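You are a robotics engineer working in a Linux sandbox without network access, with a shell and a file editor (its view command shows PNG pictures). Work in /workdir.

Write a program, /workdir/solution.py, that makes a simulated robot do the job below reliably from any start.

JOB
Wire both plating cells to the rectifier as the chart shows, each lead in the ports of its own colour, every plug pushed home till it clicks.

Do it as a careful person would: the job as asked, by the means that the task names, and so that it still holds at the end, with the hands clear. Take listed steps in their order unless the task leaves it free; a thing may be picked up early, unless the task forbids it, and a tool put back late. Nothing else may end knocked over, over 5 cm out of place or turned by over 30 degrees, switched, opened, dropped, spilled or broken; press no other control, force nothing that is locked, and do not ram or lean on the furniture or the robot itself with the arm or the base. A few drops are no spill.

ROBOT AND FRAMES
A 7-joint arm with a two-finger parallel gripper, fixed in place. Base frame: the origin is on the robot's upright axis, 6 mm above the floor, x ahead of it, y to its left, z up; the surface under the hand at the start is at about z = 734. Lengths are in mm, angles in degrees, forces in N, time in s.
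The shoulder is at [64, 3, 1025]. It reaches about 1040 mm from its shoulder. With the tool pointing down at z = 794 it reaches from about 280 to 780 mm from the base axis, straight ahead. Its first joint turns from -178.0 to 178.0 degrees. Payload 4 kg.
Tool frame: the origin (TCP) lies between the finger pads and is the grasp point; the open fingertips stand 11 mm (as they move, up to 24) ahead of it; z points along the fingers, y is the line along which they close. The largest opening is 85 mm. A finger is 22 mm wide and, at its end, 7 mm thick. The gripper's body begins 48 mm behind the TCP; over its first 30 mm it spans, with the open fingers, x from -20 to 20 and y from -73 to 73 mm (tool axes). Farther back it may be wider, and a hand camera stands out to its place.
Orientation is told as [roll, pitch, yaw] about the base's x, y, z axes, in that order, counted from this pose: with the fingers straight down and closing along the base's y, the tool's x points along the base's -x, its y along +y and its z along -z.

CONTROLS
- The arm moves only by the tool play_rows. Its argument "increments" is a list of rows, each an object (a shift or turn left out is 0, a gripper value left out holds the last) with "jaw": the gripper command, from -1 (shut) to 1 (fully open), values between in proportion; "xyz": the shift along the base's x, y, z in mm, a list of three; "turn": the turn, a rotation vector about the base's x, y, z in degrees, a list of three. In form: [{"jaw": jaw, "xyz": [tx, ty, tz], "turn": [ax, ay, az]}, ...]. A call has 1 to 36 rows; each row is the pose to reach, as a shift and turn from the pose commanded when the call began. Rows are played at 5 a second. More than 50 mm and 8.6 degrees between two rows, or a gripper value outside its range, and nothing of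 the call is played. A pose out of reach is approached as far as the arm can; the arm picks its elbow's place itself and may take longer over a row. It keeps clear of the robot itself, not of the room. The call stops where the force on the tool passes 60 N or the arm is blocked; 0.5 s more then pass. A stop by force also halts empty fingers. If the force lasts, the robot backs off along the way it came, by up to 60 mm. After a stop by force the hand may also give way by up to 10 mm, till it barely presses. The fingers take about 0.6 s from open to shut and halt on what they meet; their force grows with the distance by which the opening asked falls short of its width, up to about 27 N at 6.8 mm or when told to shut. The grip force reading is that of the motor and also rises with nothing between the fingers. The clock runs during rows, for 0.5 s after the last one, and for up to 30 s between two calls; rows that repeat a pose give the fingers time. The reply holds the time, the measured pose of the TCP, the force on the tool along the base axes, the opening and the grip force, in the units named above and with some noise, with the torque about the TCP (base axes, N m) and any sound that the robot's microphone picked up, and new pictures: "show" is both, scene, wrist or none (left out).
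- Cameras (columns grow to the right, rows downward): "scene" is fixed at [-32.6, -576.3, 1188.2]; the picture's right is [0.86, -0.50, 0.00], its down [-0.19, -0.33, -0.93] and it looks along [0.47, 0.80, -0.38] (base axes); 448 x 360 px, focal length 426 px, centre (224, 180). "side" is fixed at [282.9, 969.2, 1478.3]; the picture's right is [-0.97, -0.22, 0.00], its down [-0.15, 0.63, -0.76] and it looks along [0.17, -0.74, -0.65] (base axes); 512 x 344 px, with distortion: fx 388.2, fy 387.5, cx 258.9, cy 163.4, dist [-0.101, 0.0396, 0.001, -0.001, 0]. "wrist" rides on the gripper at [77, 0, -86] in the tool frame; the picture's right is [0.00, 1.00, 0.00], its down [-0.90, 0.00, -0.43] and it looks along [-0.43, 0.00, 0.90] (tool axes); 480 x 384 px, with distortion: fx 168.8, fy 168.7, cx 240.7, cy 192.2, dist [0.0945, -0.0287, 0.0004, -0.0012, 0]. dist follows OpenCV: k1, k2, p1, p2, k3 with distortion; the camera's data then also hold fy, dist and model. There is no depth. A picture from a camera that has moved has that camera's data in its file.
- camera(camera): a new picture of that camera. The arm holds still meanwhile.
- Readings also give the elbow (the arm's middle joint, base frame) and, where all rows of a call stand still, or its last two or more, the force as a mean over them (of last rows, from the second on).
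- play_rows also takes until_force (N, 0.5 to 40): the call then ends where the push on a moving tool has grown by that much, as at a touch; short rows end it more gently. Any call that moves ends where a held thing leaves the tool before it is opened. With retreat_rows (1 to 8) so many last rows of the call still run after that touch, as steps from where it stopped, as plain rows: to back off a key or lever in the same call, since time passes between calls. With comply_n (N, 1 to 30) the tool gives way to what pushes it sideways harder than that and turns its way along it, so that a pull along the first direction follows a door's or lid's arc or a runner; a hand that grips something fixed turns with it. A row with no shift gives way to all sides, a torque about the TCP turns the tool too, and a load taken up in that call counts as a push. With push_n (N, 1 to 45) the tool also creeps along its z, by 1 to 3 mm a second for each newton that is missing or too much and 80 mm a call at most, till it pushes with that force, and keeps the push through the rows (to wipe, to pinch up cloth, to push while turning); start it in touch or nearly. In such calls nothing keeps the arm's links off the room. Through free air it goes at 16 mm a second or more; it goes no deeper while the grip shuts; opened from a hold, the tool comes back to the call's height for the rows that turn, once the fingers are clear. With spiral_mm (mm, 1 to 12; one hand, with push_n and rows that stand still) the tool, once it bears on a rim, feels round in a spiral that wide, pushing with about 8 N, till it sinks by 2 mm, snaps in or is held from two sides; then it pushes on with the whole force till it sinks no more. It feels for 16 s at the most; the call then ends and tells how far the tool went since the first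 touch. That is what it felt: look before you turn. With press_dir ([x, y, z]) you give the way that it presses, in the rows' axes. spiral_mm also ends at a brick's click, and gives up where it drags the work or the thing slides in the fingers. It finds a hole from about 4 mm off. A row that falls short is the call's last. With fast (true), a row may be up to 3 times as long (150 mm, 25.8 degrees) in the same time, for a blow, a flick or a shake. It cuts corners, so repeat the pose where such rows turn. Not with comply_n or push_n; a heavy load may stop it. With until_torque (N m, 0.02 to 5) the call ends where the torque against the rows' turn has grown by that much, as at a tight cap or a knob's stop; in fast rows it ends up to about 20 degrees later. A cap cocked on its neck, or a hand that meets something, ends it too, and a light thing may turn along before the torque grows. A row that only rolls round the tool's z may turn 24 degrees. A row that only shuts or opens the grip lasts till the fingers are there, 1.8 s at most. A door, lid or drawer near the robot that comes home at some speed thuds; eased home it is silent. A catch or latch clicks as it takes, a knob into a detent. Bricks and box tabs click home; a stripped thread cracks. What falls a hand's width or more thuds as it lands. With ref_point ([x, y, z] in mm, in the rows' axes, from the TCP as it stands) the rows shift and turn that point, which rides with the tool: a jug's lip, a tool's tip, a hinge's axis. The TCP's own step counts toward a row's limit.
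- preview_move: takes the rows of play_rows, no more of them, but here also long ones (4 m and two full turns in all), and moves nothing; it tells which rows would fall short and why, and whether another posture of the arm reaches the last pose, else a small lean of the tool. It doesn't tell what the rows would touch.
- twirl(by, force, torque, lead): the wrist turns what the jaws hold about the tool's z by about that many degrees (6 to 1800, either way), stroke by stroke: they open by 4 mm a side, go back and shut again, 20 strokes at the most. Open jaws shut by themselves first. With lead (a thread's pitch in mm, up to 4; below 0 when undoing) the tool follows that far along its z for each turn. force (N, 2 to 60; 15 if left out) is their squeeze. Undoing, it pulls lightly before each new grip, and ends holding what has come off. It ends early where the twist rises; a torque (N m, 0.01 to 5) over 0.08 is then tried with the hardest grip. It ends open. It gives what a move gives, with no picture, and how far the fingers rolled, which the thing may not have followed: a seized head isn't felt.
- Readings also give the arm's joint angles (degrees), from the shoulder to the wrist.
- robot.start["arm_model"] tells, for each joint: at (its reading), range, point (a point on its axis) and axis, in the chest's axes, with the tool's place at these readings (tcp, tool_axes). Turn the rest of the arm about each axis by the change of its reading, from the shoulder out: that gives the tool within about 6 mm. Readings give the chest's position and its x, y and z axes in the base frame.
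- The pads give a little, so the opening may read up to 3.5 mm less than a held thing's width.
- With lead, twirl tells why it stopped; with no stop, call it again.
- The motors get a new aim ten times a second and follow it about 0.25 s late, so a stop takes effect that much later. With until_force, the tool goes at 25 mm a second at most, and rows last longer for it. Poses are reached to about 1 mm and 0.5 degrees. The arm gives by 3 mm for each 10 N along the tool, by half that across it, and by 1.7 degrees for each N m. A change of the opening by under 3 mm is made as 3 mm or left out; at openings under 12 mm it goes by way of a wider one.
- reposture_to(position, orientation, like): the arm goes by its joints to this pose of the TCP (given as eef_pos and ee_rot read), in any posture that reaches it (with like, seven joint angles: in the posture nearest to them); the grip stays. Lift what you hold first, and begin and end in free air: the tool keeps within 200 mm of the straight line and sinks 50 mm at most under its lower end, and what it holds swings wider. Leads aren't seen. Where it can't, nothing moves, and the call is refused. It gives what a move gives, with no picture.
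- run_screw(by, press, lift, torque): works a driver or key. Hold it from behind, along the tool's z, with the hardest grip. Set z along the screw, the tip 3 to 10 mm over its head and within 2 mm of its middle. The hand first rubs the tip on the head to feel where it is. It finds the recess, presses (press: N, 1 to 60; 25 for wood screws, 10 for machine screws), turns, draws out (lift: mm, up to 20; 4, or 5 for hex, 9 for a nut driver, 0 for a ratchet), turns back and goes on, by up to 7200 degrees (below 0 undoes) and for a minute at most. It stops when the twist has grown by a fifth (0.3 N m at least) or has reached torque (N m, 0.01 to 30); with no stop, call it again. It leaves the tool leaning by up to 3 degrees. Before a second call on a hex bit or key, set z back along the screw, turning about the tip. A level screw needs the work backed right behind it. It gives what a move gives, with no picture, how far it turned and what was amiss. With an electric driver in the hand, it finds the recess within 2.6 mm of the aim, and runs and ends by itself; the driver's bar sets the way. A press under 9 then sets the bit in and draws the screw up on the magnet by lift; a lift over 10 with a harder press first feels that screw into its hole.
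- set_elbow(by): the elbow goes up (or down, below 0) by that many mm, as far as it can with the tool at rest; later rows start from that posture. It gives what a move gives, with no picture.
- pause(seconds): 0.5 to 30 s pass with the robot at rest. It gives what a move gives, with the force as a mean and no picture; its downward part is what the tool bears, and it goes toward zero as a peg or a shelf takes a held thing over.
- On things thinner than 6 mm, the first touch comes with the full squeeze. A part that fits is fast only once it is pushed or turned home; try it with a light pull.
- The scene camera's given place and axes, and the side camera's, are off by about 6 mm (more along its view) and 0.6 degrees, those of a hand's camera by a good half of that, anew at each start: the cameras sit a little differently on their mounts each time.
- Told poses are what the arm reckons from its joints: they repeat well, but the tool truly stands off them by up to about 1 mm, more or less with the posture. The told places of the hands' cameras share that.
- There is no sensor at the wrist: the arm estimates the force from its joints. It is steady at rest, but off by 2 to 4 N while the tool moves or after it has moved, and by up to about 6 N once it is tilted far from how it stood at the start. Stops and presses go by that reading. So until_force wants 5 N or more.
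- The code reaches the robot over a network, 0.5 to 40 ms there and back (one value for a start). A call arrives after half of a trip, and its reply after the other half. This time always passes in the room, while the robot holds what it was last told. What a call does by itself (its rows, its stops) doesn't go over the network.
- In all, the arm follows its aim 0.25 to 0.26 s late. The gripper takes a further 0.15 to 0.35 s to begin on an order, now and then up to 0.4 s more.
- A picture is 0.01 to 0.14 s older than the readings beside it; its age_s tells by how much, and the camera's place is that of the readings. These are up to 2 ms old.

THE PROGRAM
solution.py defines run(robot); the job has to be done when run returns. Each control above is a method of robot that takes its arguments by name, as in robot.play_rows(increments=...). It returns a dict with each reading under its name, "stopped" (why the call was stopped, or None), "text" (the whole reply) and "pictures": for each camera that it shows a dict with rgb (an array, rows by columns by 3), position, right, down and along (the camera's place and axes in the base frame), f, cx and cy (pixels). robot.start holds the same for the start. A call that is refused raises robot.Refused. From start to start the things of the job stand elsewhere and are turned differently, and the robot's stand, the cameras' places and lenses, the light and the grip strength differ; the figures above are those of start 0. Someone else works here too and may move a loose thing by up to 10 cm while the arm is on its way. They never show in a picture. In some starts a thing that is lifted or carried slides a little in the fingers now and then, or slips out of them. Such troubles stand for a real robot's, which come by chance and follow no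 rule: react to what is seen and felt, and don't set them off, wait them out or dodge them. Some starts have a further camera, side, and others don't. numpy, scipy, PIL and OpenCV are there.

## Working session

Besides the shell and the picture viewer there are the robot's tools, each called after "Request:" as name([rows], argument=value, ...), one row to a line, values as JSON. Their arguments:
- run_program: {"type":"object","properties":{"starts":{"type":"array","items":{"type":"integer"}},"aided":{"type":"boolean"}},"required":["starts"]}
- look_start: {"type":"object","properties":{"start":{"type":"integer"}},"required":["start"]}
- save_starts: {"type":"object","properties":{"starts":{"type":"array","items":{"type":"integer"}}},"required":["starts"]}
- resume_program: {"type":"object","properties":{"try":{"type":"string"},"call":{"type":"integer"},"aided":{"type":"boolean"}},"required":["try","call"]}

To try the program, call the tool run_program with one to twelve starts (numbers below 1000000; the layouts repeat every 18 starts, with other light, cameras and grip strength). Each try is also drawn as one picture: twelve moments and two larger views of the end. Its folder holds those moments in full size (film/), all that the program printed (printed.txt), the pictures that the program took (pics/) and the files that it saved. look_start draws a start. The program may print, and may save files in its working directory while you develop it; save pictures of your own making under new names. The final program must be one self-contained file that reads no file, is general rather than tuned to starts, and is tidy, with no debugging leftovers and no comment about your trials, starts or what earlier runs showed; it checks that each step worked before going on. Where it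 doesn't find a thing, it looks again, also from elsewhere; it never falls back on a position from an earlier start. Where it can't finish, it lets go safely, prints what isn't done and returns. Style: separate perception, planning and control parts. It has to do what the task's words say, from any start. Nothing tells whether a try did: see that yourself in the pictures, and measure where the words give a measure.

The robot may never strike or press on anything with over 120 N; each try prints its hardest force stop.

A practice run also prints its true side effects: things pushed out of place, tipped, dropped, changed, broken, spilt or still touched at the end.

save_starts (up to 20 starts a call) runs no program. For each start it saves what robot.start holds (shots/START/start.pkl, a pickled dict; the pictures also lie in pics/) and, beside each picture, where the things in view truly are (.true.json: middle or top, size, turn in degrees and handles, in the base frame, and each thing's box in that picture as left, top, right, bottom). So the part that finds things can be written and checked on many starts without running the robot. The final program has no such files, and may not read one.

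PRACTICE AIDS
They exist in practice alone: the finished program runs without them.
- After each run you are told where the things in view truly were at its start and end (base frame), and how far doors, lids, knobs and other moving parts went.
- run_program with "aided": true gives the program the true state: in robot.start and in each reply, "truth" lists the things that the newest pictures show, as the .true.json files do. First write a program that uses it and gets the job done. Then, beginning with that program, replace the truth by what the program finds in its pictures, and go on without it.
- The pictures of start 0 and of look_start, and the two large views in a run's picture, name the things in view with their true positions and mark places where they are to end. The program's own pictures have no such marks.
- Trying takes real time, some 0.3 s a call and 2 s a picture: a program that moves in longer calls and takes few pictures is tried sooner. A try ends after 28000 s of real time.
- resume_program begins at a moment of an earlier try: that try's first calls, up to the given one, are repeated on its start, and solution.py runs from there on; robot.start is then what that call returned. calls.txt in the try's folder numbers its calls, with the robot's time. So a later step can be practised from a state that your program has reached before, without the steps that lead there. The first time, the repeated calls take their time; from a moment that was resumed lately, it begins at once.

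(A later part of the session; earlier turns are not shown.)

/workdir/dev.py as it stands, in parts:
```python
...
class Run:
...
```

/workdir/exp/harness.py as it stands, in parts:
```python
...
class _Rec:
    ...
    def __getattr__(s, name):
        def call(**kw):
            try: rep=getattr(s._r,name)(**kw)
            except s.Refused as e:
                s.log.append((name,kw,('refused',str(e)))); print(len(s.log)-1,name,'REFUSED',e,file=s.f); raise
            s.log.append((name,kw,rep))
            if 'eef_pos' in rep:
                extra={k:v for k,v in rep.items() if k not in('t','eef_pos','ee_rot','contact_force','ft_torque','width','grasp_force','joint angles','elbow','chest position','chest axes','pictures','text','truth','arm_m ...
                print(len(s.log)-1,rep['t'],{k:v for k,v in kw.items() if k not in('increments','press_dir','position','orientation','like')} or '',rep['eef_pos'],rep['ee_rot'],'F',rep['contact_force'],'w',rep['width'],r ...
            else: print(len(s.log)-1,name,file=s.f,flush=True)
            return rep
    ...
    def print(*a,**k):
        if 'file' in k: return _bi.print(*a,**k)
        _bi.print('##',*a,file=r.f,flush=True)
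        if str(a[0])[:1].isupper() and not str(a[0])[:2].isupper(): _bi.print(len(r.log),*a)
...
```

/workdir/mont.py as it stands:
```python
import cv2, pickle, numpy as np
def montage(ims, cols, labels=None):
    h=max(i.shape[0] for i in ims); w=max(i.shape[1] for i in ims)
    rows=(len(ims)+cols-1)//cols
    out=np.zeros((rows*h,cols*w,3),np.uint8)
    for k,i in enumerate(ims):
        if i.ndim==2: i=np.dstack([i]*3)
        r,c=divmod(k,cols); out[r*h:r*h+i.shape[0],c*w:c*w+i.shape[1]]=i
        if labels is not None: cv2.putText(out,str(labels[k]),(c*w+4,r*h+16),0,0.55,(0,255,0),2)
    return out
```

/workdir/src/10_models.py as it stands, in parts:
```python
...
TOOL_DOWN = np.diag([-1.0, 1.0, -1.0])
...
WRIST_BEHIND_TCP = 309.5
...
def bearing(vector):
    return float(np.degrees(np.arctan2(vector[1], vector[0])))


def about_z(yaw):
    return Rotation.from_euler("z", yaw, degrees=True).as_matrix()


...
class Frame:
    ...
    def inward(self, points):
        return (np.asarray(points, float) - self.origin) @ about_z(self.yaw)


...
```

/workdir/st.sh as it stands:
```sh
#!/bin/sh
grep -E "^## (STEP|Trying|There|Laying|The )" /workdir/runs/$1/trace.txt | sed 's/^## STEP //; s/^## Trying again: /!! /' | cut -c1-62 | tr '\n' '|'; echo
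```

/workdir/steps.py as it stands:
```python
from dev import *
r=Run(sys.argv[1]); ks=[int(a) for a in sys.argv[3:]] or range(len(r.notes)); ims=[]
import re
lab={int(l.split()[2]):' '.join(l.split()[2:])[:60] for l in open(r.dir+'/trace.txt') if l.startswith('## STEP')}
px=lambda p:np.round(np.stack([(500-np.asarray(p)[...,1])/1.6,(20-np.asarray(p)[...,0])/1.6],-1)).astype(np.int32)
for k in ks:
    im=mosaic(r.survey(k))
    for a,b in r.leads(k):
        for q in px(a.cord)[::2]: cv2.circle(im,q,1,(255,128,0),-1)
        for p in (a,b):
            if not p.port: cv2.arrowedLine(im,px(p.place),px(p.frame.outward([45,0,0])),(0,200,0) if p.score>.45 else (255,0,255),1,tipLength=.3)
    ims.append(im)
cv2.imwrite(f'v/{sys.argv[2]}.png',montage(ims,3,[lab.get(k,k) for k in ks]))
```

Request:
run_program(starts=[37,38,39,40,41,42,43,49,50,51,52,53])

```text
start 37: the program ran to its end; ended at 200 s after 115 calls; force stops 0; side effects: none; picture: runs/013_start37/film.png
truly, at the start (base frame, mm): black lead middle [104.0, 517.0, 744.0]; black plug middle [153.0, 629.0, 748.0], turned -43.0 degrees; black plug middle [211.0, 574.0, 748.0], turned -43.0 degrees; yellow lead middle [198.0, 348.0, 744.0]; yellow plug middle [273.0, 444.0, 748.0], turned -57.0 degrees; yellow plug middle [316.0, 377.0, 748.0], turned -57.0 degrees; red lead middle [283.0, 439.0, 744.0]; red plug middle [396.0, 486.0, 748.0], turned -86.0 degrees; red plug middle [401.0, 406.0, 748.0], turned -86.0 degrees; yellow lead middle [423.0, 331.0, 744.0]; yellow plug middle [471.0, 443.0, 748.0], turned -42.0 degrees; yellow plug middle [530.0, 389.0, 748.0], turned -42.0 degrees; black lead middle [322.0, 195.0, 744.0]; black plug middle [404.0, 284.0, 748.0], turned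 -62.0 degrees; black plug middle [442.0, 213.0, 748.0], turned -62.0 degrees; red lead middle [510.0, 39.0, 744.0]
truly, at the end (base frame, mm): black lead middle [104.0, 517.0, 744.0]; black plug middle [153.0, 629.0, 748.0], turned -43.0 degrees; black plug middle [211.0, 574.0, 748.0], turned -43.0 degrees; yellow lead middle [198.0, 348.0, 744.0]; yellow plug middle [273.0, 444.0, 748.0], turned -57.0 degrees; yellow plug middle [316.0, 377.0, 748.0], turned -57.0 degrees; red lead middle [283.0, 439.0, 744.0]; red plug middle [396.0, 486.0, 748.0], turned -86.0 degrees; red plug middle [401.0, 406.0, 748.0], turned -86.0 degrees; yellow lead middle [424.0, 331.0, 744.0]; yellow plug middle [471.0, 443.0, 748.0], turned -42.0 degrees; yellow plug middle [530.0, 389.0, 748.0], turned -43.0 degrees; black lead middle [484.0, 145.0, 754.0]; black plug middle [399.0, 288.0, 748.0], turned 7.0 degrees; black plug middle [644.0, 172.0, 781.0], turned -55.0 degrees; red lead middle [524.0, 37.0, 744.0]
91 Trying again: the arm did not get through: out of reach.
104 Trying again: the arm did not get through: out of reach.
105 Trying again: the arm did not get through: out of reach.
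106 Trying again: the arm did not get through: out of reach.
107 Trying again: the arm did not get through: out of reach.
108 Trying again: the arm did not get through: out of reach.
109 Trying again: the arm did not get through: out of reach.
110 Trying again: the arm did not get through: out of reach.
111 Trying again: the arm did not get through: out of reach.
112 Trying again: the arm did not get through: out of reach.
113 Trying again: the arm did not get through: out of reach.
114 Trying again: the arm did not get through: out of reach.
115 Trying again: the arm did not get through: out of reach.
115 Stopped: too many steps in a row failed.
116 Not done: the red port of the zinc cell is empty.
116 Not done: the yellow port of the zinc cell is empty.
116 Not done: the black port of the zinc cell is empty.
116 Not done: the red port of the nickel cell is empty.
116 Not done: the yellow port of the nickel cell is empty.
116 Not done: the red port of the zinc channel is empty.
116 Not done: the black port of the zinc channel is empty.
116 Not done: the yellow port of the zinc channel is empty.
116 Not done: the yellow port of the nickel channel is empty.
116 Not done: the black port of the nickel channel is empty.
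116 Not done: the red port of the nickel channel is empty.
steps 2 real 326 cpu 44

start 38: the program ran to its end; ended at 777 s after 424 calls; force stops 0; side effects: none; picture: runs/013_start38/film.png
truly, at the start (base frame, mm): black lead middle [350.0, 510.0, 738.0]; black plug middle [467.0, 544.0, 741.0], turned -93.0 degrees; black plug middle [463.0, 464.0, 741.0], turned -93.0 degrees; yellow lead middle [378.0, 301.0, 738.0]; yellow plug middle [450.0, 399.0, 741.0], turned -56.0 degrees; yellow plug middle [495.0, 333.0, 741.0], turned -56.0 degrees; red lead middle [589.0, 172.0, 738.0]; red plug middle [579.0, 207.0, 741.0], turned -56.0 degrees; red plug middle [623.0, 140.0, 741.0], turned -56.0 degrees; yellow lead middle [425.0, 116.0, 738.0]; yellow plug middle [540.0, 158.0, 741.0], turned -89.0 degrees; yellow plug middle [541.0, 78.0, 741.0], turned -89.0 degrees; black lead middle [435.0, -42.0, 738.0]; black plug middle [543.0, 16.0, 741.0], turned -81.0 degrees; black plug middle [555.0, -63.0, 741.0], turned -81.0 degrees; red lead middle [445.0, -204.0, 738.0]
truly, at the end (base frame, mm): black lead middle [516.0, 356.0, 759.0]; black plug middle [560.0, 491.0, 775.0], turned -85.0 degrees; black plug middle [657.0, 263.0, 774.0], turned -86.0 degrees; yellow lead middle [508.0, 345.0, 752.0]; yellow plug middle [563.0, 447.0, 774.0], turned -85.0 degrees; yellow plug middle [654.0, 303.0, 774.0], turned -86.0 degrees; red lead middle [570.0, 284.0, 759.0]; red plug middle [659.0, 224.0, 774.0], turned -86.0 degrees; red plug middle [567.0, 403.0, 774.0], turned -86.0 degrees; yellow lead middle [528.0, 45.0, 755.0]; yellow plug middle [670.0, 84.0, 774.0], turned -86.0 degrees; yellow plug middle [598.0, -28.0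, 774.0], turned -86.0 degrees; black lead middle [542.0, 10.0, 755.0]; black plug middle [667.0, 124.0, 775.0], turned -85.0 degrees; black plug middle [605.0, -115.0, 774.0], turned -86.0 degrees; red lead middle [539.0, 52.0, 754.0]
425 Both cells are wired, and every plug clicked home.
steps 12 real 1361 cpu 152

start 39: the program ran to its end; ended at 1011 s after 533 calls; force stops 0; side effects: none; picture: runs/013_start39/film.png
truly, at the start (base frame, mm): black lead middle [316.0, 351.0, 748.0]; black plug middle [437.0, 344.0, 753.0], turned -112.0 degrees; black plug middle [407.0, 270.0, 753.0], turned -112.0 degrees; yellow lead middle [439.0, 292.0, 749.0]; yellow plug middle [556.0, 327.0, 753.0], turned -92.0 degrees; yellow plug middle [553.0, 247.0, 753.0], turned -92.0 degrees; red lead middle [486.0, 119.0, 749.0]; red plug middle [590.0, 183.0, 753.0], turned -78.0 degrees; red plug middle [607.0, 105.0, 753.0], turned -78.0 degrees; yellow lead middle [478.0, -2.0, 749.0]; yellow plug middle [597.0, 25.0, 753.0], turned -96.0 degrees; yellow plug middle [588.0, -54.0, 753.0], turned -96.0 degrees; black lead middle [288.0, -104.0, 749.0]; black plug middle [401.0, -59.0, 753.0], turned -87.0 degrees; black plug middle [405.0, -139.0, 753.0], turned -87.0 degrees; red lead middle [280.0, -211.0, 749.0]
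truly, at the end (base frame, mm): black lead middle [534.0, 227.0, 772.0]; black plug middle [607.0, 345.0, 786.0], turned -98.0 degrees; black plug middle [651.0, 102.0, 786.0], turned -99.0 degrees; yellow lead middle [522.0, 218.0, 766.0]; yellow plug middle [600.0, 302.0, 786.0], turned -98.0 degrees; yellow plug middle [656.0, 142.0, 786.0], turned -99.0 degrees; red lead middle [524.0, 144.0, 763.0]; red plug middle [594.0, 258.0, 786.0], turned -98.0 degrees; red plug middle [644.0, 63.0, 786.0], turned -99.0 degrees; yellow lead middle [477.0, -82.0, 764.0]; yellow plug middle [624.0, -76.0, 786.0], turned -99.0 degrees; yellow plug middle [529.0, -169.0, 786.0], turned -99.0 degrees; black lead middle [485.0, -125.0, 772.0]; black plug middle [630.0, -36.0, 786.0], turned -99.0 degrees; black plug middle [516.0, -255.0, 786.0], turned -99.0 degrees; red lead middle [487.0, -76.0, 771.0]
534 Both cells are wired, and every plug clicked home.
steps 16 real 1770 cpu 216

start 40: the program ran to its end; ended at 956 s after 506 calls; force stops 0; side effects: none; picture: runs/013_start40/film.png
truly, at the start (base frame, mm): black lead middle [199.0, 438.0, 746.0]; black plug middle [306.0, 495.0, 755.0], turned -81.0 degrees; black plug middle [319.0, 416.0, 755.0], turned -81.0 degrees; yellow lead middle [460.0, 360.0, 751.0]; yellow plug middle [568.0, 416.0, 755.0], turned -82.0 degrees; yellow plug middle [579.0, 337.0, 755.0], turned -82.0 degrees; red lead middle [496.0, 286.0, 753.0]; red plug middle [598.0, 303.0, 755.0], turned -82.0 degrees; red plug middle [610.0, 223.0, 755.0], turned -82.0 degrees; yellow lead middle [409.0, 212.0, 751.0]; yellow plug middle [508.0, 284.0, 755.0], turned -73.0 degrees; yellow plug middle [531.0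, 207.0, 755.0], turned -73.0 degrees; black lead middle [411.0, 65.0, 751.0]; black plug middle [525.0, 110.0, 755.0], turned -88.0 degrees; black plug middle [528.0, 30.0, 755.0], turned -88.0 degrees; red lead middle [427.0, -128.0, 751.0]
truly, at the end (base frame, mm): black lead middle [464.0, 435.0, 774.0]; black plug middle [487.0, 575.0, 787.0], turned -77.0 degrees; black plug middle [618.0, 365.0, 788.0], turned -77.0 degrees; yellow lead middle [457.0, 424.0, 767.0]; yellow plug middle [497.0, 532.0, 787.0], turned -77.0 degrees; yellow plug middle [608.0, 404.0, 787.0], turned -77.0 degrees; red lead middle [470.0, 381.0, 768.0]; red plug middle [507.0, 489.0, 788.0], turned -77.0 degrees; red plug middle [626.0, 326.0, 787.0], turned -77.0 degrees; yellow lead middle [532.0, 122.0, 779.0]; yellow plug middle [659.0, 190.0, 787.0], turned -77.0 degrees; yellow plug middle [605.0, 68.0, 787.0], turned -77.0 degrees; black lead middle [545.0, 98.0, 766.0]; black plug middle [650.0, 229.0, 787.0], turned -77.0 degrees; black plug middle [625.0, -17.0, 787.0], turned -77.0 degrees; red lead middle [530.0, 138.0, 789.0]
507 Both cells are wired, and every plug clicked home.
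steps 14 real 1628 cpu 183

start 41: the program ran to its end; ended at 904 s after 472 calls; force stops 0; side effects: none; picture: runs/013_start41/film.png
truly, at the start (base frame, mm): black lead middle [67.0, 562.0, 751.0]; black plug middle [86.0, 682.0, 755.0], turned -28.0 degrees; black plug middle [157.0, 644.0, 755.0], turned -28.0 degrees; yellow lead middle [206.0, 471.0, 752.0]; yellow plug middle [272.0, 572.0, 755.0], turned -52.0 degrees; yellow plug middle [322.0, 509.0, 755.0], turned -52.0 degrees; red lead middle [237.0, 441.0, 751.0]; red plug middle [306.0, 542.0, 755.0], turned -53.0 degrees; red plug middle [353.0, 477.0, 755.0], turned -53.0 degrees; yellow lead middle [320.0, 382.0, 753.0]; yellow plug middle [408.0, 470.0, 755.0], turned -71.0 degrees; yellow plug middle [434.0, 395.0, 755.0], turned -71.0 degrees; black lead middle [307.0, 256.0, 751.0]; black plug middle [363.0, 364.0, 755.0], turned -47.0 degrees; black plug middle [418.0, 306.0, 755.0], turned -47.0 degrees; red lead middle [429.0, 180.0, 751.0]
truly, at the end (base frame, mm): black lead middle [250.0, 587.0, 773.0]; black plug middle [207.0, 722.0, 788.0], turned -50.0 degrees; black plug middle [419.0, 595.0, 788.0], turned -50.0 degrees; yellow lead middle [246.0, 575.0, 771.0]; yellow plug middle [235.0, 688.0, 788.0], turned -50.0 degrees; yellow plug middle [393.0, 625.0, 788.0], turned -50.0 degrees; red lead middle [288.0, 532.0, 767.0]; red plug middle [264.0, 655.0, 788.0], turned -50.0 degrees; red plug middle [444.0, 564.0, 788.0], turned -50.0 degrees; yellow lead middle [453.0, 327.0, 767.0]; yellow plug middle [535.0, 457.0, 788.0], turned -50.0 degrees; yellow plug middle [542.0, 324.0, 788.0], turned -50.0 degrees; black lead middle [473.0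, 322.0, 774.0]; black plug middle [509.0, 487.0, 788.0], turned -50.0 degrees; black plug middle [599.0, 257.0, 788.0], turned -50.0 degrees; red lead middle [446.0, 354.0, 772.0]
473 Both cells are wired, and every plug clicked home.
steps 14 real 1477 cpu 189

start 42: the program ran to its end; ended at 965 s after 521 calls; force stops 0; side effects: none; picture: runs/013_start42/film.png
truly, at the start (base frame, mm): black lead middle [360.0, 365.0, 752.0]; black plug middle [465.0, 427.0, 756.0], turned -79.0 degrees; black plug middle [481.0, 348.0, 756.0], turned -79.0 degrees; yellow lead middle [347.0, 247.0, 752.0]; yellow plug middle [461.0, 289.0, 756.0], turned -89.0 degrees; yellow plug middle [462.0, 209.0, 756.0], turned -89.0 degrees; red lead middle [383.0, 49.0, 753.0]; red plug middle [498.0, 88.0, 756.0], turned -89.0 degrees; red plug middle [498.0, 8.0, 756.0], turned -91.0 degrees; yellow lead middle [463.0, 35.0, 752.0]; yellow plug middle [582.0, 58.0, 756.0], turned -99.0 degrees; yellow plug middle [571.0, -21.0, 756.0], turned -98.0 degrees; black lead middle [379.0, -51.0, 752.0]; black plug middle [499.0, -80.0, 756.0], turned -123.0 degrees; black plug middle [454.0, -146.0, 756.0], turned -124.0 degrees; red lead middle [446.0, -299.0, 752.0]
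truly, at the end (base frame, mm): black lead middle [497.0, 237.0, 776.0]; black plug middle [554.0, 369.0, 790.0], turned -91.0 degrees; black plug middle [629.0, 133.0, 789.0], turned -91.0 degrees; yellow lead middle [487.0, 230.0, 769.0]; yellow plug middle [553.0, 325.0, 789.0], turned -91.0 degrees; yellow plug middle [629.0, 173.0, 789.0], turned -91.0 degrees; red lead middle [516.0, 178.0, 781.0]; red plug middle [552.0, 281.0, 789.0], turned -91.0 degrees; red plug middle [628.0, 93.0, 789.0], turned 88.0 degrees; yellow lead middle [481.0, -70.0, 769.0]; yellow plug middle [626.0, -47.0, 789.0], turned -91.0 degrees; yellow plug middle [544.0, -151.0, 789.0], turned -91.0 degrees; black lead middle [491.0, -106.0, 768.0]; black plug middle [627.0, -7.0, 789.0], turned -91.0 degrees; black plug middle [541.0, -239.0, 789.0], turned -92.0 degrees; red lead middle [527.0, -69.0, 784.0]
263 Trying again: the lead could not be moved: stopped in row 8: the held thing left the tool; the commanded pose is now the measured one.
522 Both cells are wired, and every plug clicked home.
steps 16 real 1615 cpu 200

start 43: the program ran to its end; ended at 1051 s after 547 calls; force stops 0; side effects: none; picture: runs/013_start43/film.png
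truly, at the start (base frame, mm): black lead middle [351.0, 410.0, 743.0]; black plug middle [471.0, 434.0, 747.0], turned -98.0 degrees; black plug middle [460.0, 355.0, 747.0], turned -98.0 degrees; yellow lead middle [329.0, 250.0, 743.0]; yellow plug middle [437.0, 306.0, 747.0], turned -82.0 degrees; yellow plug middle [449.0, 227.0, 747.0], turned -82.0 degrees; red lead middle [440.0, 200.0, 743.0]; red plug middle [565.0, 235.0, 747.0], turned -115.0 degrees; red plug middle [531.0, 163.0, 747.0], turned -115.0 degrees; yellow lead middle [414.0, -13.0, 743.0]; yellow plug middle [511.0, 60.0, 747.0], turned -72.0 degrees; yellow plug middle [536.0, -16.0, 747.0], turned -72.0 degrees; black lead middle [383.0, -180.0, 743.0]; black plug middle [450.0, -78.0, 747.0], turned -53.0 degrees; black plug middle [499.0, -141.0, 747.0], turned -52.0 degrees; red lead middle [445.0, -329.0, 743.0]
truly, at the end (base frame, mm): black lead middle [506.0, 260.0, 764.0]; black plug middle [552.0, 393.0, 780.0], turned -86.0 degrees; black plug middle [646.0, 165.0, 780.0], turned -87.0 degrees; yellow lead middle [496.0, 251.0, 762.0]; yellow plug middle [555.0, 349.0, 780.0], turned -86.0 degrees; yellow plug middle [643.0, 204.0, 780.0], turned -87.0 degrees; red lead middle [515.0, 174.0, 759.0]; red plug middle [557.0, 305.0, 780.0], turned -86.0 degrees; red plug middle [648.0, 125.0, 780.0], turned -87.0 degrees; yellow lead middle [511.0, -58.0, 761.0]; yellow plug middle [655.0, -15.0, 780.0], turned -87.0 degrees; yellow plug middle [583.0, -126.0, 780.0], turned -87.0 degrees; black lead middle [527.0, -88.0, 760.0]; black plug middle [653.0, 24.0, 780.0], turned -86.0 degrees; black plug middle [588.0, -214.0, 781.0], turned -87.0 degrees; red lead middle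 [564.0, -51.0, 768.0]
548 Both cells are wired, and every plug clicked home.
steps 17 real 1731 cpu 220

start 49: the program ran to its end; ended at 1544 s after 855 calls; force stops 0; side effects: none; picture: runs/013_start49/film.png
truly, at the start (base frame, mm): black lead middle [471.0, 513.0, 737.0]; black plug middle [563.0, 593.0, 741.0], turned -68.0 degrees; black plug middle [592.0, 519.0, 741.0], turned -68.0 degrees; yellow lead middle [361.0, 354.0, 737.0]; yellow plug middle [479.0, 384.0, 741.0], turned -95.0 degrees; yellow plug middle [472.0, 305.0, 741.0], turned -95.0 degrees; red lead middle [351.0, 216.0, 737.0]; red plug middle [467.0, 253.0, 741.0], turned -91.0 degrees; red plug middle [466.0, 173.0, 741.0], turned -91.0 degrees; yellow lead middle [432.0, 114.0, 737.0]; yellow plug middle [540.0, 175.0, 741.0], turned -82.0 degrees; yellow plug middle [551.0, 96.0, 741.0], turned -82.0 degrees; black lead middle [433.0, 19.0, 737.0]; black plug middle [550.0, 52.0, 741.0], turned -93.0 degrees; black plug middle [545.0, -28.0, 741.0], turned -93.0 degrees; red lead middle [438.0, -139.0, 737.0]
truly, at the end (base frame, mm): black lead middle [529.0, 312.0, 767.0]; black plug middle [532.0, 443.0, 774.0], turned -82.0 degrees; black plug middle [639.0, 221.0, 774.0], turned -84.0 degrees; yellow lead middle [484.0, 305.0, 754.0]; yellow plug middle [537.0, 400.0, 774.0], turned -84.0 degrees; yellow plug middle [634.0, 260.0, 774.0], turned -83.0 degrees; red lead middle [496.0, 239.0, 754.0]; red plug middle [542.0, 356.0, 774.0], turned -83.0 degrees; red plug middle [644.0, 181.0, 774.0], turned -83.0 degrees; yellow lead middle [520.0, -17.0, 753.0]; yellow plug middle [660.0, 42.0, 774.0], turned -83.0 degrees; yellow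 plug middle [593.0, -73.0, 774.0], turned -83.0 degrees; black lead middle [542.0, -39.0, 765.0]; black plug middle [654.0, 81.0, 774.0], turned -83.0 degrees; black plug middle [604.0, -160.0, 774.0], turned -84.0 degrees; red lead middle [529.0, 8.0, 755.0]
197 Trying again: the lead could not be moved: stopped in row 27: the force on the tool changed by as much as was asked; the commanded pose now lies on the row's line, as far along as the tool got.
489 Trying again: the lead could not be moved: stopped in row 11: the force on the tool changed by as much as was asked; the commanded pose now lies on the row's line, as far along as the tool got.
513 Trying again: the lead could not be moved: stopped in row 7: the force on the tool changed by as much as was asked; the commanded pose now lies on the row's line, as far along as the tool got.
555 There is no plug in the yellow port of the zinc cell any more.
654 Trying again: the lead could not be moved: stopped in row 27: the force on the tool changed by as much as was asked; the commanded pose now lies on the row's line, as far along as the tool got.
856 Both cells are wired, and every plug clicked home.
steps 24 real 2448 cpu 289

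start 50: the program ran to its end; ended at 816 s after 435 calls; force stops 0; side effects: none; picture: runs/013_start50/film.png
truly, at the start (base frame, mm): black lead middle [368.0, 402.0, 735.0]; black plug middle [466.0, 474.0, 739.0], turned -73.0 degrees; black plug middle [490.0, 398.0, 739.0], turned -73.0 degrees; yellow lead middle [367.0, 303.0, 735.0]; yellow plug middle [478.0, 353.0, 739.0], turned -85.0 degrees; yellow plug middle [485.0, 273.0, 739.0], turned -85.0 degrees; red lead middle [453.0, 136.0, 737.0]; red plug middle [543.0, 144.0, 739.0], turned -76.0 degrees; red plug middle [562.0, 67.0, 739.0], turned -76.0 degrees; yellow lead middle [318.0, 56.0, 735.0]; yellow plug middle [423.0, 117.0, 739.0], turned -79.0 degrees; yellow plug middle [438.0, 38.0, 739.0], turned -79.0 degrees; black lead middle [360.0, -36.0, 735.0]; black plug middle [476.0, 2.0, 739.0], turned -91.0 degrees; black plug middle [475.0, -78.0, 739.0], turned -91.0 degrees; red lead middle [370.0, -265.0, 735.0]
truly, at the end (base frame, mm): black lead middle [481.0, 302.0, 752.0]; black plug middle [529.0, 434.0, 772.0], turned -88.0 degrees; black plug middle [618.0, 204.0, 772.0], turned -88.0 degrees; yellow lead middle [470.0, 294.0, 752.0]; yellow plug middle [531.0, 390.0, 772.0], turned -88.0 degrees; yellow plug middle [616.0, 244.0, 772.0], turned -88.0 degrees; red lead middle [479.0, 254.0, 755.0]; red plug middle [532.0, 346.0, 772.0], turned -87.0 degrees; red plug middle [620.0, 164.0, 772.0], turned -88.0 degrees; yellow lead middle [481.0, -10.0, 752.0]; yellow plug middle [625.0, 24.0, 771.0], turned -88.0 degrees; yellow plug middle [549.0, -85.0, 772.0], turned -88.0 degrees; black lead middle [494.0, -45.0, 751.0]; black plug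 middle [623.0, 64.0, 772.0], turned -87.0 degrees; black plug middle [552.0, -173.0, 772.0], turned -88.0 degrees; red lead middle [535.0, 8.0, 765.0]
436 Both cells are wired, and every plug clicked home.
steps 12 real 1430 cpu 160

start 51: the program ran to its end; ended at 1016 s after 547 calls; force stops 0; side effects: none; picture: runs/013_start51/film.png
truly, at the start (base frame, mm): black lead middle [406.0, 323.0, 745.0]; black plug middle [510.0, 387.0, 748.0], turned -78.0 degrees; black plug middle [527.0, 309.0, 748.0], turned -78.0 degrees; yellow lead middle [367.0, 266.0, 746.0]; yellow plug middle [489.0, 252.0, 749.0], turned -115.0 degrees; yellow plug middle [454.0, 181.0, 748.0], turned -116.0 degrees; red lead middle [371.0, 112.0, 745.0]; red plug middle [492.0, 130.0, 748.0], turned -101.0 degrees; red plug middle [477.0, 51.0, 748.0], turned -101.0 degrees; yellow lead middle [337.0, -32.0, 745.0]; yellow plug middle [451.0, 10.0, 748.0], turned -89.0 degrees; yellow plug middle [453.0, -70.0, 748.0], turned -89.0 degrees; black lead middle [299.0, -156.0, 745.0]; black plug middle [412.0, -111.0, 748.0], turned -87.0 degrees; black plug middle [416.0, -190.0, 748.0], turned -87.0 degrees; red lead middle [345.0, -269.0, 745.0]
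truly, at the end (base frame, mm): black lead middle [527.0, 200.0, 765.0]; black plug middle [598.0, 325.0, 782.0], turned -98.0 degrees; black plug middle [645.0, 82.0, 781.0], turned -98.0 degrees; yellow lead middle [515.0, 196.0, 764.0]; yellow plug middle [592.0, 281.0, 781.0], turned -98.0 degrees; yellow plug middle [651.0, 122.0, 781.0], turned -98.0 degrees; red lead middle [511.0, 138.0, 761.0]; red plug middle [586.0, 238.0, 781.0], turned -98.0 degrees; red plug middle [639.0, 43.0, 781.0], turned -98.0 degrees; yellow lead middle [472.0, -107.0, 760.0]; yellow plug middle [621.0, -96.0, 781.0], turned -98.0 degrees; yellow plug middle [526.0, -190.0, 781.0], turned -98.0 degrees; black lead middle [480.0, -138.0, 768.0]; black plug middle [626.0, -57.0, 781.0], turned -98.0 degrees; black plug middle [515.0, -277.0, 782.0], turned -98.0 degrees; red lead middle [513.0, -113.0, 780.0]
548 Both cells are wired, and every plug clicked home.
steps 17 real 1706 cpu 204

start 52: the program ran to its end; ended at 1120 s after 567 calls; force stops 0; side effects: none; picture: runs/013_start52/film.png
truly, at the start (base frame, mm): black lead middle [201.0, 605.0, 742.0]; black plug middle [242.0, 720.0, 746.0], turned -39.0 degrees; black plug middle [304.0, 670.0, 746.0], turned -39.0 degrees; yellow lead middle [377.0, 416.0, 742.0]; yellow plug middle [449.0, 515.0, 746.0], turned -54.0 degrees; yellow plug middle [494.0, 448.0, 746.0], turned -56.0 degrees; red lead middle [276.0, 383.0, 742.0]; red plug middle [363.0, 469.0, 746.0], turned -64.0 degrees; red plug middle [397.0, 397.0, 746.0], turned -65.0 degrees; yellow lead middle [397.0, 281.0, 743.0]; yellow plug middle [481.0, 378.0, 746.0], turned -57.0 degrees; yellow plug middle [510.0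, 303.0, 746.0], turned -57.0 degrees; black lead middle [410.0, 186.0, 743.0]; black plug middle [502.0, 246.0, 746.0], turned -83.0 degrees; black plug middle [540.0, 177.0, 746.0], turned -76.0 degrees; red lead middle [571.0, -61.0, 742.0]
truly, at the end (base frame, mm): black lead middle [382.0, 514.0, 773.0]; black plug middle [328.0, 632.0, 779.0], turned -57.0 degrees; black plug middle [520.0, 478.0, 779.0], turned -58.0 degrees; yellow lead middle [351.0, 478.0, 758.0]; yellow plug middle [351.0, 595.0, 779.0], turned -57.0 degrees; yellow plug middle [499.0, 511.0, 778.0], turned -58.0 degrees; red lead middle [383.0, 433.0, 759.0]; red plug middle [374.0, 558.0, 778.0], turned -57.0 degrees; red plug middle [542.0, 444.0, 779.0], turned -57.0 degrees; yellow lead middle [529.0, 241.0, 765.0]; yellow plug middle [617.0, 326.0, 779.0], turned -58.0 degrees; yellow plug middle [606.0, 193.0, 778.0], turned -58.0 degrees; black lead middle [545.0, 196.0, 760.0]; black plug middle [596.0, 359.0, 779.0], turned -57.0 degrees; black plug middle [654.0, 119.0, 778.0], turned -58.0 degrees; red lead middle [545.0, 257.0, 774.0]
222 Trying again: the black plug is no longer where it was seen.
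568 Both cells are wired, and every plug clicked home.
steps 18 real 1869 cpu 253

start 53: the program ran to its end; ended at 1087 s after 572 calls; force stops 0; side effects: none; picture: runs/013_start53/film.png
truly, at the start (base frame, mm): black lead middle [286.0, 429.0, 742.0]; black plug middle [407.0, 443.0, 746.0], turned -103.0 degrees; black plug middle [390.0, 365.0, 746.0], turned -103.0 degrees; yellow lead middle [323.0, 245.0, 742.0]; yellow plug middle [422.0, 316.0, 746.0], turned -73.0 degrees; yellow plug middle [445.0, 239.0, 746.0], turned -73.0 degrees; red lead middle [453.0, 172.0, 743.0]; red plug middle [552.0, 244.0, 746.0], turned -73.0 degrees; red plug middle [575.0, 167.0, 746.0], turned -73.0 degrees; yellow lead middle [386.0, 110.0, 742.0]; yellow plug middle [492.0, 170.0, 746.0], turned -80.0 degrees; yellow plug middle [506.0, 91.0, 746.0], turned -80.0 degrees; black lead middle [405.0, -39.0, 742.0]; black plug middle [504.0, 31.0, 746.0], turned -74.0 degrees; black plug middle [526.0, -45.0, 746.0], turned -74.0 degrees; red lead middle [454.0, -223.0, 742.0]
truly, at the end (base frame, mm): black lead middle [495.0, 338.0, 762.0]; black plug middle [517.0, 485.0, 779.0], turned -82.0 degrees; black plug middle [628.0, 264.0, 779.0], turned -82.0 degrees; yellow lead middle [473.0, 338.0, 759.0]; yellow plug middle [522.0, 441.0, 779.0], turned -82.0 degrees; yellow plug middle [622.0, 304.0, 779.0], turned -82.0 degrees; red lead middle [485.0, 278.0, 758.0]; red plug middle [529.0, 398.0, 779.0], turned -82.0 degrees; red plug middle [633.0, 225.0, 779.0], turned -82.0 degrees; yellow lead middle [513.0, 40.0, 759.0]; yellow plug middle [652.0, 86.0, 779.0], turned -82.0 degrees; yellow plug middle [588.0,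 -30.0, 779.0], turned -82.0 degrees; black lead middle [530.0, 5.0, 758.0]; black plug middle [647.0, 125.0, 779.0], turned -82.0 degrees; black plug middle [600.0, -117.0, 779.0], turned -83.0 degrees; red lead middle [559.0, 51.0, 775.0]
573 Both cells are wired, and every plug clicked home.
steps 17 real 1826 cpu 215
```

```bash
cd /workdir && ./st.sh 013_start37 | cut -c1-200; python - <<'E'
from dev import *
r=Run('013_start37'); b=r.bench; print(r.shoulder)
for i in range(80,108):
    n,kw,rep=r.L[i]
    if 'eef_pos' not in rep or n=='camera': continue
    ax=about_z(-b.frame.yaw)@Rotation.from_euler('xyz',rep['ee_rot'],degrees=True).as_matrix()@TOOL_DOWN
    tcp=b.frame.inward(rep['eef_pos']); w=tcp-WRIST_BEHIND_TCP*ax[:,2]-r.shoulder
    _,p,y=Rotation.from_matrix(ax@TOOL_DOWN).as_euler('xyz',degrees=True)
    t=rep['text']; k=t.find('out of reach')
    print(i,tcp.round(),round(y),round(-p),'w',round(np.linalg.norm(w)),round(y-bearing(w)),np.round(rep['joint angles']).astype(int),t[k+45:].split('\n')[0][:110] if k>0 else '')
E
for s in 39 43 49 51 52 53; do echo $s; ./st.sh 013_start$s; done
```

```text
0 SHIFT r(-163,-309,-7)k0(-163,-309,-7)>(-149,-352,+0) g0/0/1|1 b(-237,-153,-7)>-304|!! the arm did not get through: out of reach.|!! the arm did not get through: out of reach.|!! the arm did not get 
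[-672.93 -112.6   284.36]
80 [-107. -304.   62.] 0 19 w 508 22 [  30   46   30   95  -54   37 -114] 
81 [-107. -304.   62.] 0 19 w 508 22 [  30   46   30   95  -54   36 -113] 
82 [-108. -305.   63.] 0 19 w 507 23 [  30   46   30   95  -54   36 -113] 
83 [-108. -304.   96.] 0 19 w 513 23 [  32   44   33   94  -51   40 -117] 
84 [-133. -380.  208.] 0 0 w 647 26 [  20   46   27   58  -20   80 -141] 
86 [-133. -126.  208.] 0 0 w 587 1 [  49   37   28   76  -17   71 -165] 
88 [-132.  123.  209.] 0 0 w 633 -24 [  85   52   65   65  -46   88 -175] 
90 [-150.  224.  200.] 0 4 w 641 -34 [  96   77  114   63  -90  112 -176] n: row 3 (row 3: joint 7 at its end (1 is at the shoulder); short by 29.0 mm and 1.0 degrees)
91 [-291.  140.  208.] 15 1 w 512 -19 [ 108   76  120   96  -72  117 -135] 
93 [-290. -172.  207.] 15 0 w 450 24 [ 78  55 103 108 -53  90 -96] 
95 [-290. -491.  207.] 15 0 w 587 60 [ 25  57  84  76 -56  93 -80] 
97 [-140. -494.  204.] 15 3 w 683 52 [  19   64   77   46  -65   99 -104] 
99 [-130. -174.  208.] 15 0 w 593 21 [  64   59   87   76  -59   95 -117] 
101 [-131.  139.  207.] 15 0 w 641 -10 [  89   64   88   62  -65  100 -155] 
103 [-175.  354.  186.] 16 13 w 653 -30 [ 108   74  102   59  -83   95 -176] n: row 6 (row 6: joint 7 at its end (1 is at the shoulder); short by 46.0 mm and 2.0 degrees)
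104 [-176.  354.  186.] 16 13 w 652 -31 [ 108   76  107   59  -87   98 -175] n: row 1 (row 1: joint 7 at its end (1 is at the shoulder); short by 23.0 mm and 6.0 degrees)
105 [-176.  354.  186.] 16 13 w 652 -31 [ 108   76  107   59  -87   98 -175] n: row 1 (row 1: joint 7 at its end (1 is at the shoulder); short by 40.0 mm and 7.0 degrees)
106 [-178.  354.  187.] 16 13 w 651 -31 [ 108   76  107   60  -87   98 -175] n: row 1 (row 1: the arm would meet the robot's body; short by 40.0 mm and 2.0 degrees)
107 [-178.  354.  186.] 16 13 w 651 -31 [ 108   76  107   60  -87   98 -175] n: row 1 (row 1: joint 7 at its end (1 is at the shoulder); short by 24.0 mm and 7.0 degrees)
39
0 b(-222,-205,11)>-303 g12/-4/1|1 y(-55,-93,0)>-215L-230|2 y(-70,-25,25)>-110|3 SHIFT b(-231,-127,69)k2(-252,-177,60)>(-321,-227,+0) g0/0/0|4 r(-216,-263,-4)>-30|5 r(-59,64,20)>30L-230|6 SHIFT b(-248,-23,124)k0(-248,-23,-55)>(-256,-107,-45) g0/0/1|7 b(-256,-95,106)>-70 g12/-4/1|8 r(-249,-252,-106)>-259|9 SHIFT y(-135,198,5)k0(-135,198,5)>(-95,74,+0) g0/0/1|10 r(-89,136,34)>215|11 y(-140,278,37)>259|12 y(-119,71,-22)>110|13 SHIFT b(-196,154,-10)k2(-251,158,-4)>(-288,132,-45) g0/0/0|14 b(-257,282,14)>303|15 b(-239,104,-53)>70|
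43
0 SHIFT r(-156,-327,24)k0(-156,-327,24)>(-126,-360,+0) g0/0/1|1 r(-129,77,-28)>30|2 r(-87,152,22)>216|3 b(-223,-161,34)>-70|4 SHIFT y(-136,-103,14)k0(-136,-103,14)>(-241,-27,+0) g0/0/1|5 r(-123,-400,25)>-259|6 r(-130,-350,-50)>-30|7 SHIFT b(-135,-134,-37)k2(-178,-100,-36)>(-183,-55,+0) g0/0/0|8 SHIFT y(-209,144,5)k0(-209,144,5)>(-245,118,+0) g0/0/1|9 b(-189,273,-11)>70|10 b(-179,337,58)>304|11 y(-205,217,4)>260D g36/-4/1|12 y(-233,111,-52)>110|13 b(-131,-105,-30)>-303D g12/-4/1|14 y(-219,-25,19)>-215|15 SHIFT y(-167,39,6)k2(-219,24,41)>(-288,-25,+0) g0/0/0|16 y(-252,9,64)>-110|
49
0 y(-119,-43,1)>-215|1 SHIFT b(-124,-84,-10)k0(-124,-84,-10)>(-229,-8,+45) g0/0/1|2 r(-138,-287,-31)>-30|3 r(-179,-310,-77)>-259|4 b(-138,-163,0)>-303L-230|!! the lead could not be moved: stopped in row 27: the force o|5 y(-172,174,-11)>110|6 SHIFT r(-182,123,-8)k0(-182,123,-8)>(-247,236,-45) g0/0/1|7 y(-241,312,88)>260|8 r(-194,48,-36)>30|9 SHIFT r(-218,228,70)k0(-212,245,70)>(-217,290,+0) g0/0/1|10 r(-221,272,77)>216|11 b(-48,447,14)>304|12 SHIFT b(-69,351,42)k8(-184,221,24)>(-228,212,+0) g0/0/0|13 SHIFT b(-70,350,43)k8(-184,221,26)>(-228,211,+0) g0/0/0|!! the lead could not be moved: stopped in row 11: the force o|14 SHIFT b(-78,350,52)k6(-163,246,50)>(-291,219,+0) g0/0/0|!! the lead could not be moved: stopped in row 7: the force on|15 SHIFT b(-81,354,55)k6(-164,249,48)>(-291,222,+0) g0/0/0|## There is no plug in the yellow port of the zinc cell any mo|16 b(-131,332,24)>70 g28/-4/1|17 y(-310,213,75)>260|18 b(-138,-162,5)>-303L-230 g12/-4/1|!! the lead could not be moved: stopped in row 27: the force o|19 SHIFT y(-187,-4,45)k0(-179,3,45)>(-134,3,+0) g0/0/1|20 SHIFT b(-140,-160,12)k0(-157,-164,12)>(-100,-101,+0) g0/0/1|21 b(-85,-93,20)>-303L-230|22 y(-147,-11,51)>-110 g10/-3/5|23 b(-190,-39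,67)>-70|
51
0 SHIFT r(-173,96,-2)k0(-173,96,-2)>(-217,87,+0) g0/0/1|1 y(-198,-28,9)>-110 g12/-4/1|2 SHIFT b(-163,278,19)k0(-163,278,19)>(-246,296,+0) g0/0/1|3 y(-218,143,-12)>110|4 y(-199,243,68)>260|5 b(-219,-153,10)>-70 g12/-4/1|6 y(-158,-170,-52)>-215|7 SHIFT b(-193,-239,-73)k0(-193,-239,-73)>(-237,-230,+0) g0/0/|8 r(-167,-390,-17)>-259|9 r(-142,-311,-35)>-30|10 SHIFT b(-147,-140,-30)k2(-193,-111,-41)>(-276,-128,-45) g0/|11 b(-267,-183,-88)>-303|12 SHIFT r(-199,137,20)k0(-189,141,20)>(-112,176,+0) g0/0/1|13 r(-120,173,20)>216|14 r(-168,12,-41)>30|15 b(-237,298,45)>70|16 b(-186,326,87)>304|
52
0 b(-160,-192,-18)>-303L-230|1 SHIFT r(-152,148,-6)k0(-152,148,-6)>(-217,261,+45) g0/0/5|2 y(-54,60,1)>110L-230|3 SHIFT y(-74,139,-24)k0(-89,139,0)>(-126,165,+0) g38/0/1|4 y(-92,175,0)>260|5 y(-116,-70,29)>-215|6 b(-128,-179,32)>-70 g36/-4/1|!! the black plug is no longer where it was seen.|7 r(-215,263,35)>216|8 SHIFT r(-147,107,-13)k3(-227,131,-18)>(-271,140,-45) g25/0/0|9 r(-183,136,0)>30 g10/-3/5|10 b(-121,423,19)>304|11 SHIFT b(-97,344,25)k0(-109,344,0)>(-95,387,+0) g25/0/5|12 SHIFT b(-87,389,29)k0(-96,388,4)>(-140,397,+45) g25/0/1|13 b(-132,405,55)>70|14 b(-127,-179,32)>-70 g36/-9/1|15 y(-146,-9,36)>-110|16 r(-141,-424,13)>-259L-230|17 r(-188,-333,-88)>-30|
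53
0 y(-212,148,8)>259L-230|1 SHIFT b(-237,205,-21)k0(-237,205,-21)>(-256,389,+0) g0/0/1|2 SHIFT y(-287,180,-74)k0(-287,180,105)>(-202,180,+45) g0/0/1|3 y(-200,178,-36)>110|4 r(-94,60,8)>215|5 SHIFT r(-152,-322,13)k0(-152,-322,13)>(-138,-365,+0) g0/0/1|6 b(-159,-222,7)>-303|7 y(-160,-85,2)>-215|8 r(-90,-15,-24)>30|9 b(-168,-143,33)>-70|10 y(-168,47,63)>-110D g20/-9/1|11 r(-133,-400,14)>-259L-230|12 r(-192,-345,-87)>-30|13 SHIFT b(-210,243,64)k2(-253,199,26)>(-336,217,+0) g25/0/0|14 b(-269,255,52)>303|15 SHIFT b(-202,239,62)k0(-194,255,62)>(-238,246,-45) g0/0/1|16 b(-211,251,29)>70|
```

```bash
cd /workdir && cat > jt.py <<'E'
from dev import *
r=Run(sys.argv[1]); b=r.bench; print(r.shoulder)
for a in sys.argv[2:]:
  lo,hi=map(int,a.split('-'))
  for i in range(lo,hi+1):
    n,kw,rep=r.L[i]
    if isinstance(rep,tuple): print(i,rep); continue
    if 'eef_pos' not in rep or n=='camera': continue
    ax=about_z(-b.frame.yaw)@Rotation.from_euler('xyz',rep['ee_rot'],degrees=True).as_matrix()@TOOL_DOWN
    tcp=b.frame.inward(rep['eef_pos']); w=tcp-WRIST_BEHIND_TCP*ax[:,2]-r.shoulder
    _,p,y=Rotation.from_matrix(ax@TOOL_DOWN).as_euler('xyz',degrees=True)
    t=rep['text']; k=t.find('out of reach'); f=lambda v:' '.join('%d'%round(x) for x in v)
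    print(i,f([*tcp,y,-p]),'| w',round(np.linalg.norm(w)),'q',f(rep['joint angles']),'F',f(np.array(rep['contact_force'])@about_z(b.frame.yaw)),'o',rep['width'],'STOP' if rep.get('stopped') else '',rep.get('heard') or '',t[k+48:].split('\n')[0][:60] if k>0 else '')
E
python jt.py 013_start37 1-2 68-74; python jt.py 013_start49 191-193 485-489 508-513 533-538; python steps.py 013_start49 a 4 11 12 14 15 16
```

```text
[-672.93 -112.6   284.36]
1 -293 -201 339 -13 10 | w 492 q -41 30 -96 96 -144 -80 -36 F 0 0 1 o 85.3   
2 -215 -219 340 -13 25 | w 479 q -41 30 -93 99 -135 -64 -39 F 2 -1 0 o 85.3   
68 -249 -152 89 -7 20 | w 334 q 11 28 -24 128 -114 -13 -66 F 1 0 1 o 23.8   
70 -249 -153 73 -7 20 | w 330 q 18 29 -15 129 -106 -8 -74 F 1 0 0 o 23.8   
71 -249 -153 29 -7 20 | w 322 q 47 37 24 132 -116 16 -67 F 2 0 1 o 23.8   
72 -249 -153 29 -7 20 | w 323 q 47 37 24 132 -116 16 -68 F 1 0 0 o 14.0   
73 -178 -247 85 -3 20 | w 421 q 36 36 29 113 -58 27 -111 F 1 -1 0 o 14.0   
74 -134 -304 62 0 20 | w 481 q 28 44 28 101 -57 33 -108 F 1 0 1 o 14.0   
[-614.61  -86.04  291.63]
192 -150 -165 73 0 20 | w 376 q -38 43 -46 119 -104 -25 -57 F 1 0 1 o 24.0   
193 -149 -164 28 0 20 | w 371 q -33 47 -38 121 -86 -21 -74 F -1 1 0 o 24.0   
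485 -186 222 25 27 0 | w 529 q 7 77 -78 89 -103 -78 -60 F -3 -2 5 o 13.5   
486 -186 222 25 27 0 | w 529 q 7 77 -78 89 -103 -78 -60 F -2 -2 4 o 3.9   
487 -225 213 32 27 0 | w 492 q 6 75 -78 97 -104 -77 -67 F 3 0 -1 o 3.9 STOP  
488 -191 221 29 27 0 | w 528 q 8 76 -77 89 -105 -78 -60 F -1 0 -1 o 3.9   
489 -191 221 29 27 0 | w 527 q 8 76 -77 89 -105 -78 -60 F -1 0 -1 o 24.0   
508 -165 247 67 50 -1 | w 568 q 11 74 -79 79 -108 -83 -31 F 1 0 0 o 14.1   
509 -166 246 25 50 0 | w 563 q 11 78 -77 81 -104 -80 -32 F -2 -3 4 o 14.1   
510 -165 247 25 50 0 | w 562 q 11 78 -77 81 -104 -80 -32 F -1 -1 5 o 3.9   
511 -176 243 29 50 0 | w 551 q 10 77 -78 83 -104 -80 -35 F -1 0 -3 o 3.9 STOP  
512 -165 248 27 51 0 | w 564 q 11 78 -78 80 -104 -80 -31 F -3 -2 -1 o 3.9   
513 -163 247 27 51 0 | w 565 q 11 78 -78 80 -104 -80 -31 F -1 0 0 o 24.0   
533 -164 251 25 49 0 | w 565 q 11 81 -82 80 -100 -84 -34 F -1 0 1 o 14.1   
534 -163 251 25 49 0 | w 565 q 11 81 -82 80 -100 -84 -34 F 2 1 2 o 3.9   
535 -291 223 30 49 0 | w 451 q 9 78 -83 105 -100 -80 -57 F 1 1 0 o 3.6  pop 
536 -291 223 27 49 0 | w 451 q 9 78 -83 105 -100 -80 -57 F 2 0 1 o 3.6   
537 -291 223 27 49 0 | w 451 q 9 78 -83 105 -100 -80 -57 F 2 0 1 o 23.7   
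538 -291 223 94 49 0 | w 462 q 8 72 -88 103 -107 -84 -54 F 1 1 -1 o 23.7   
```

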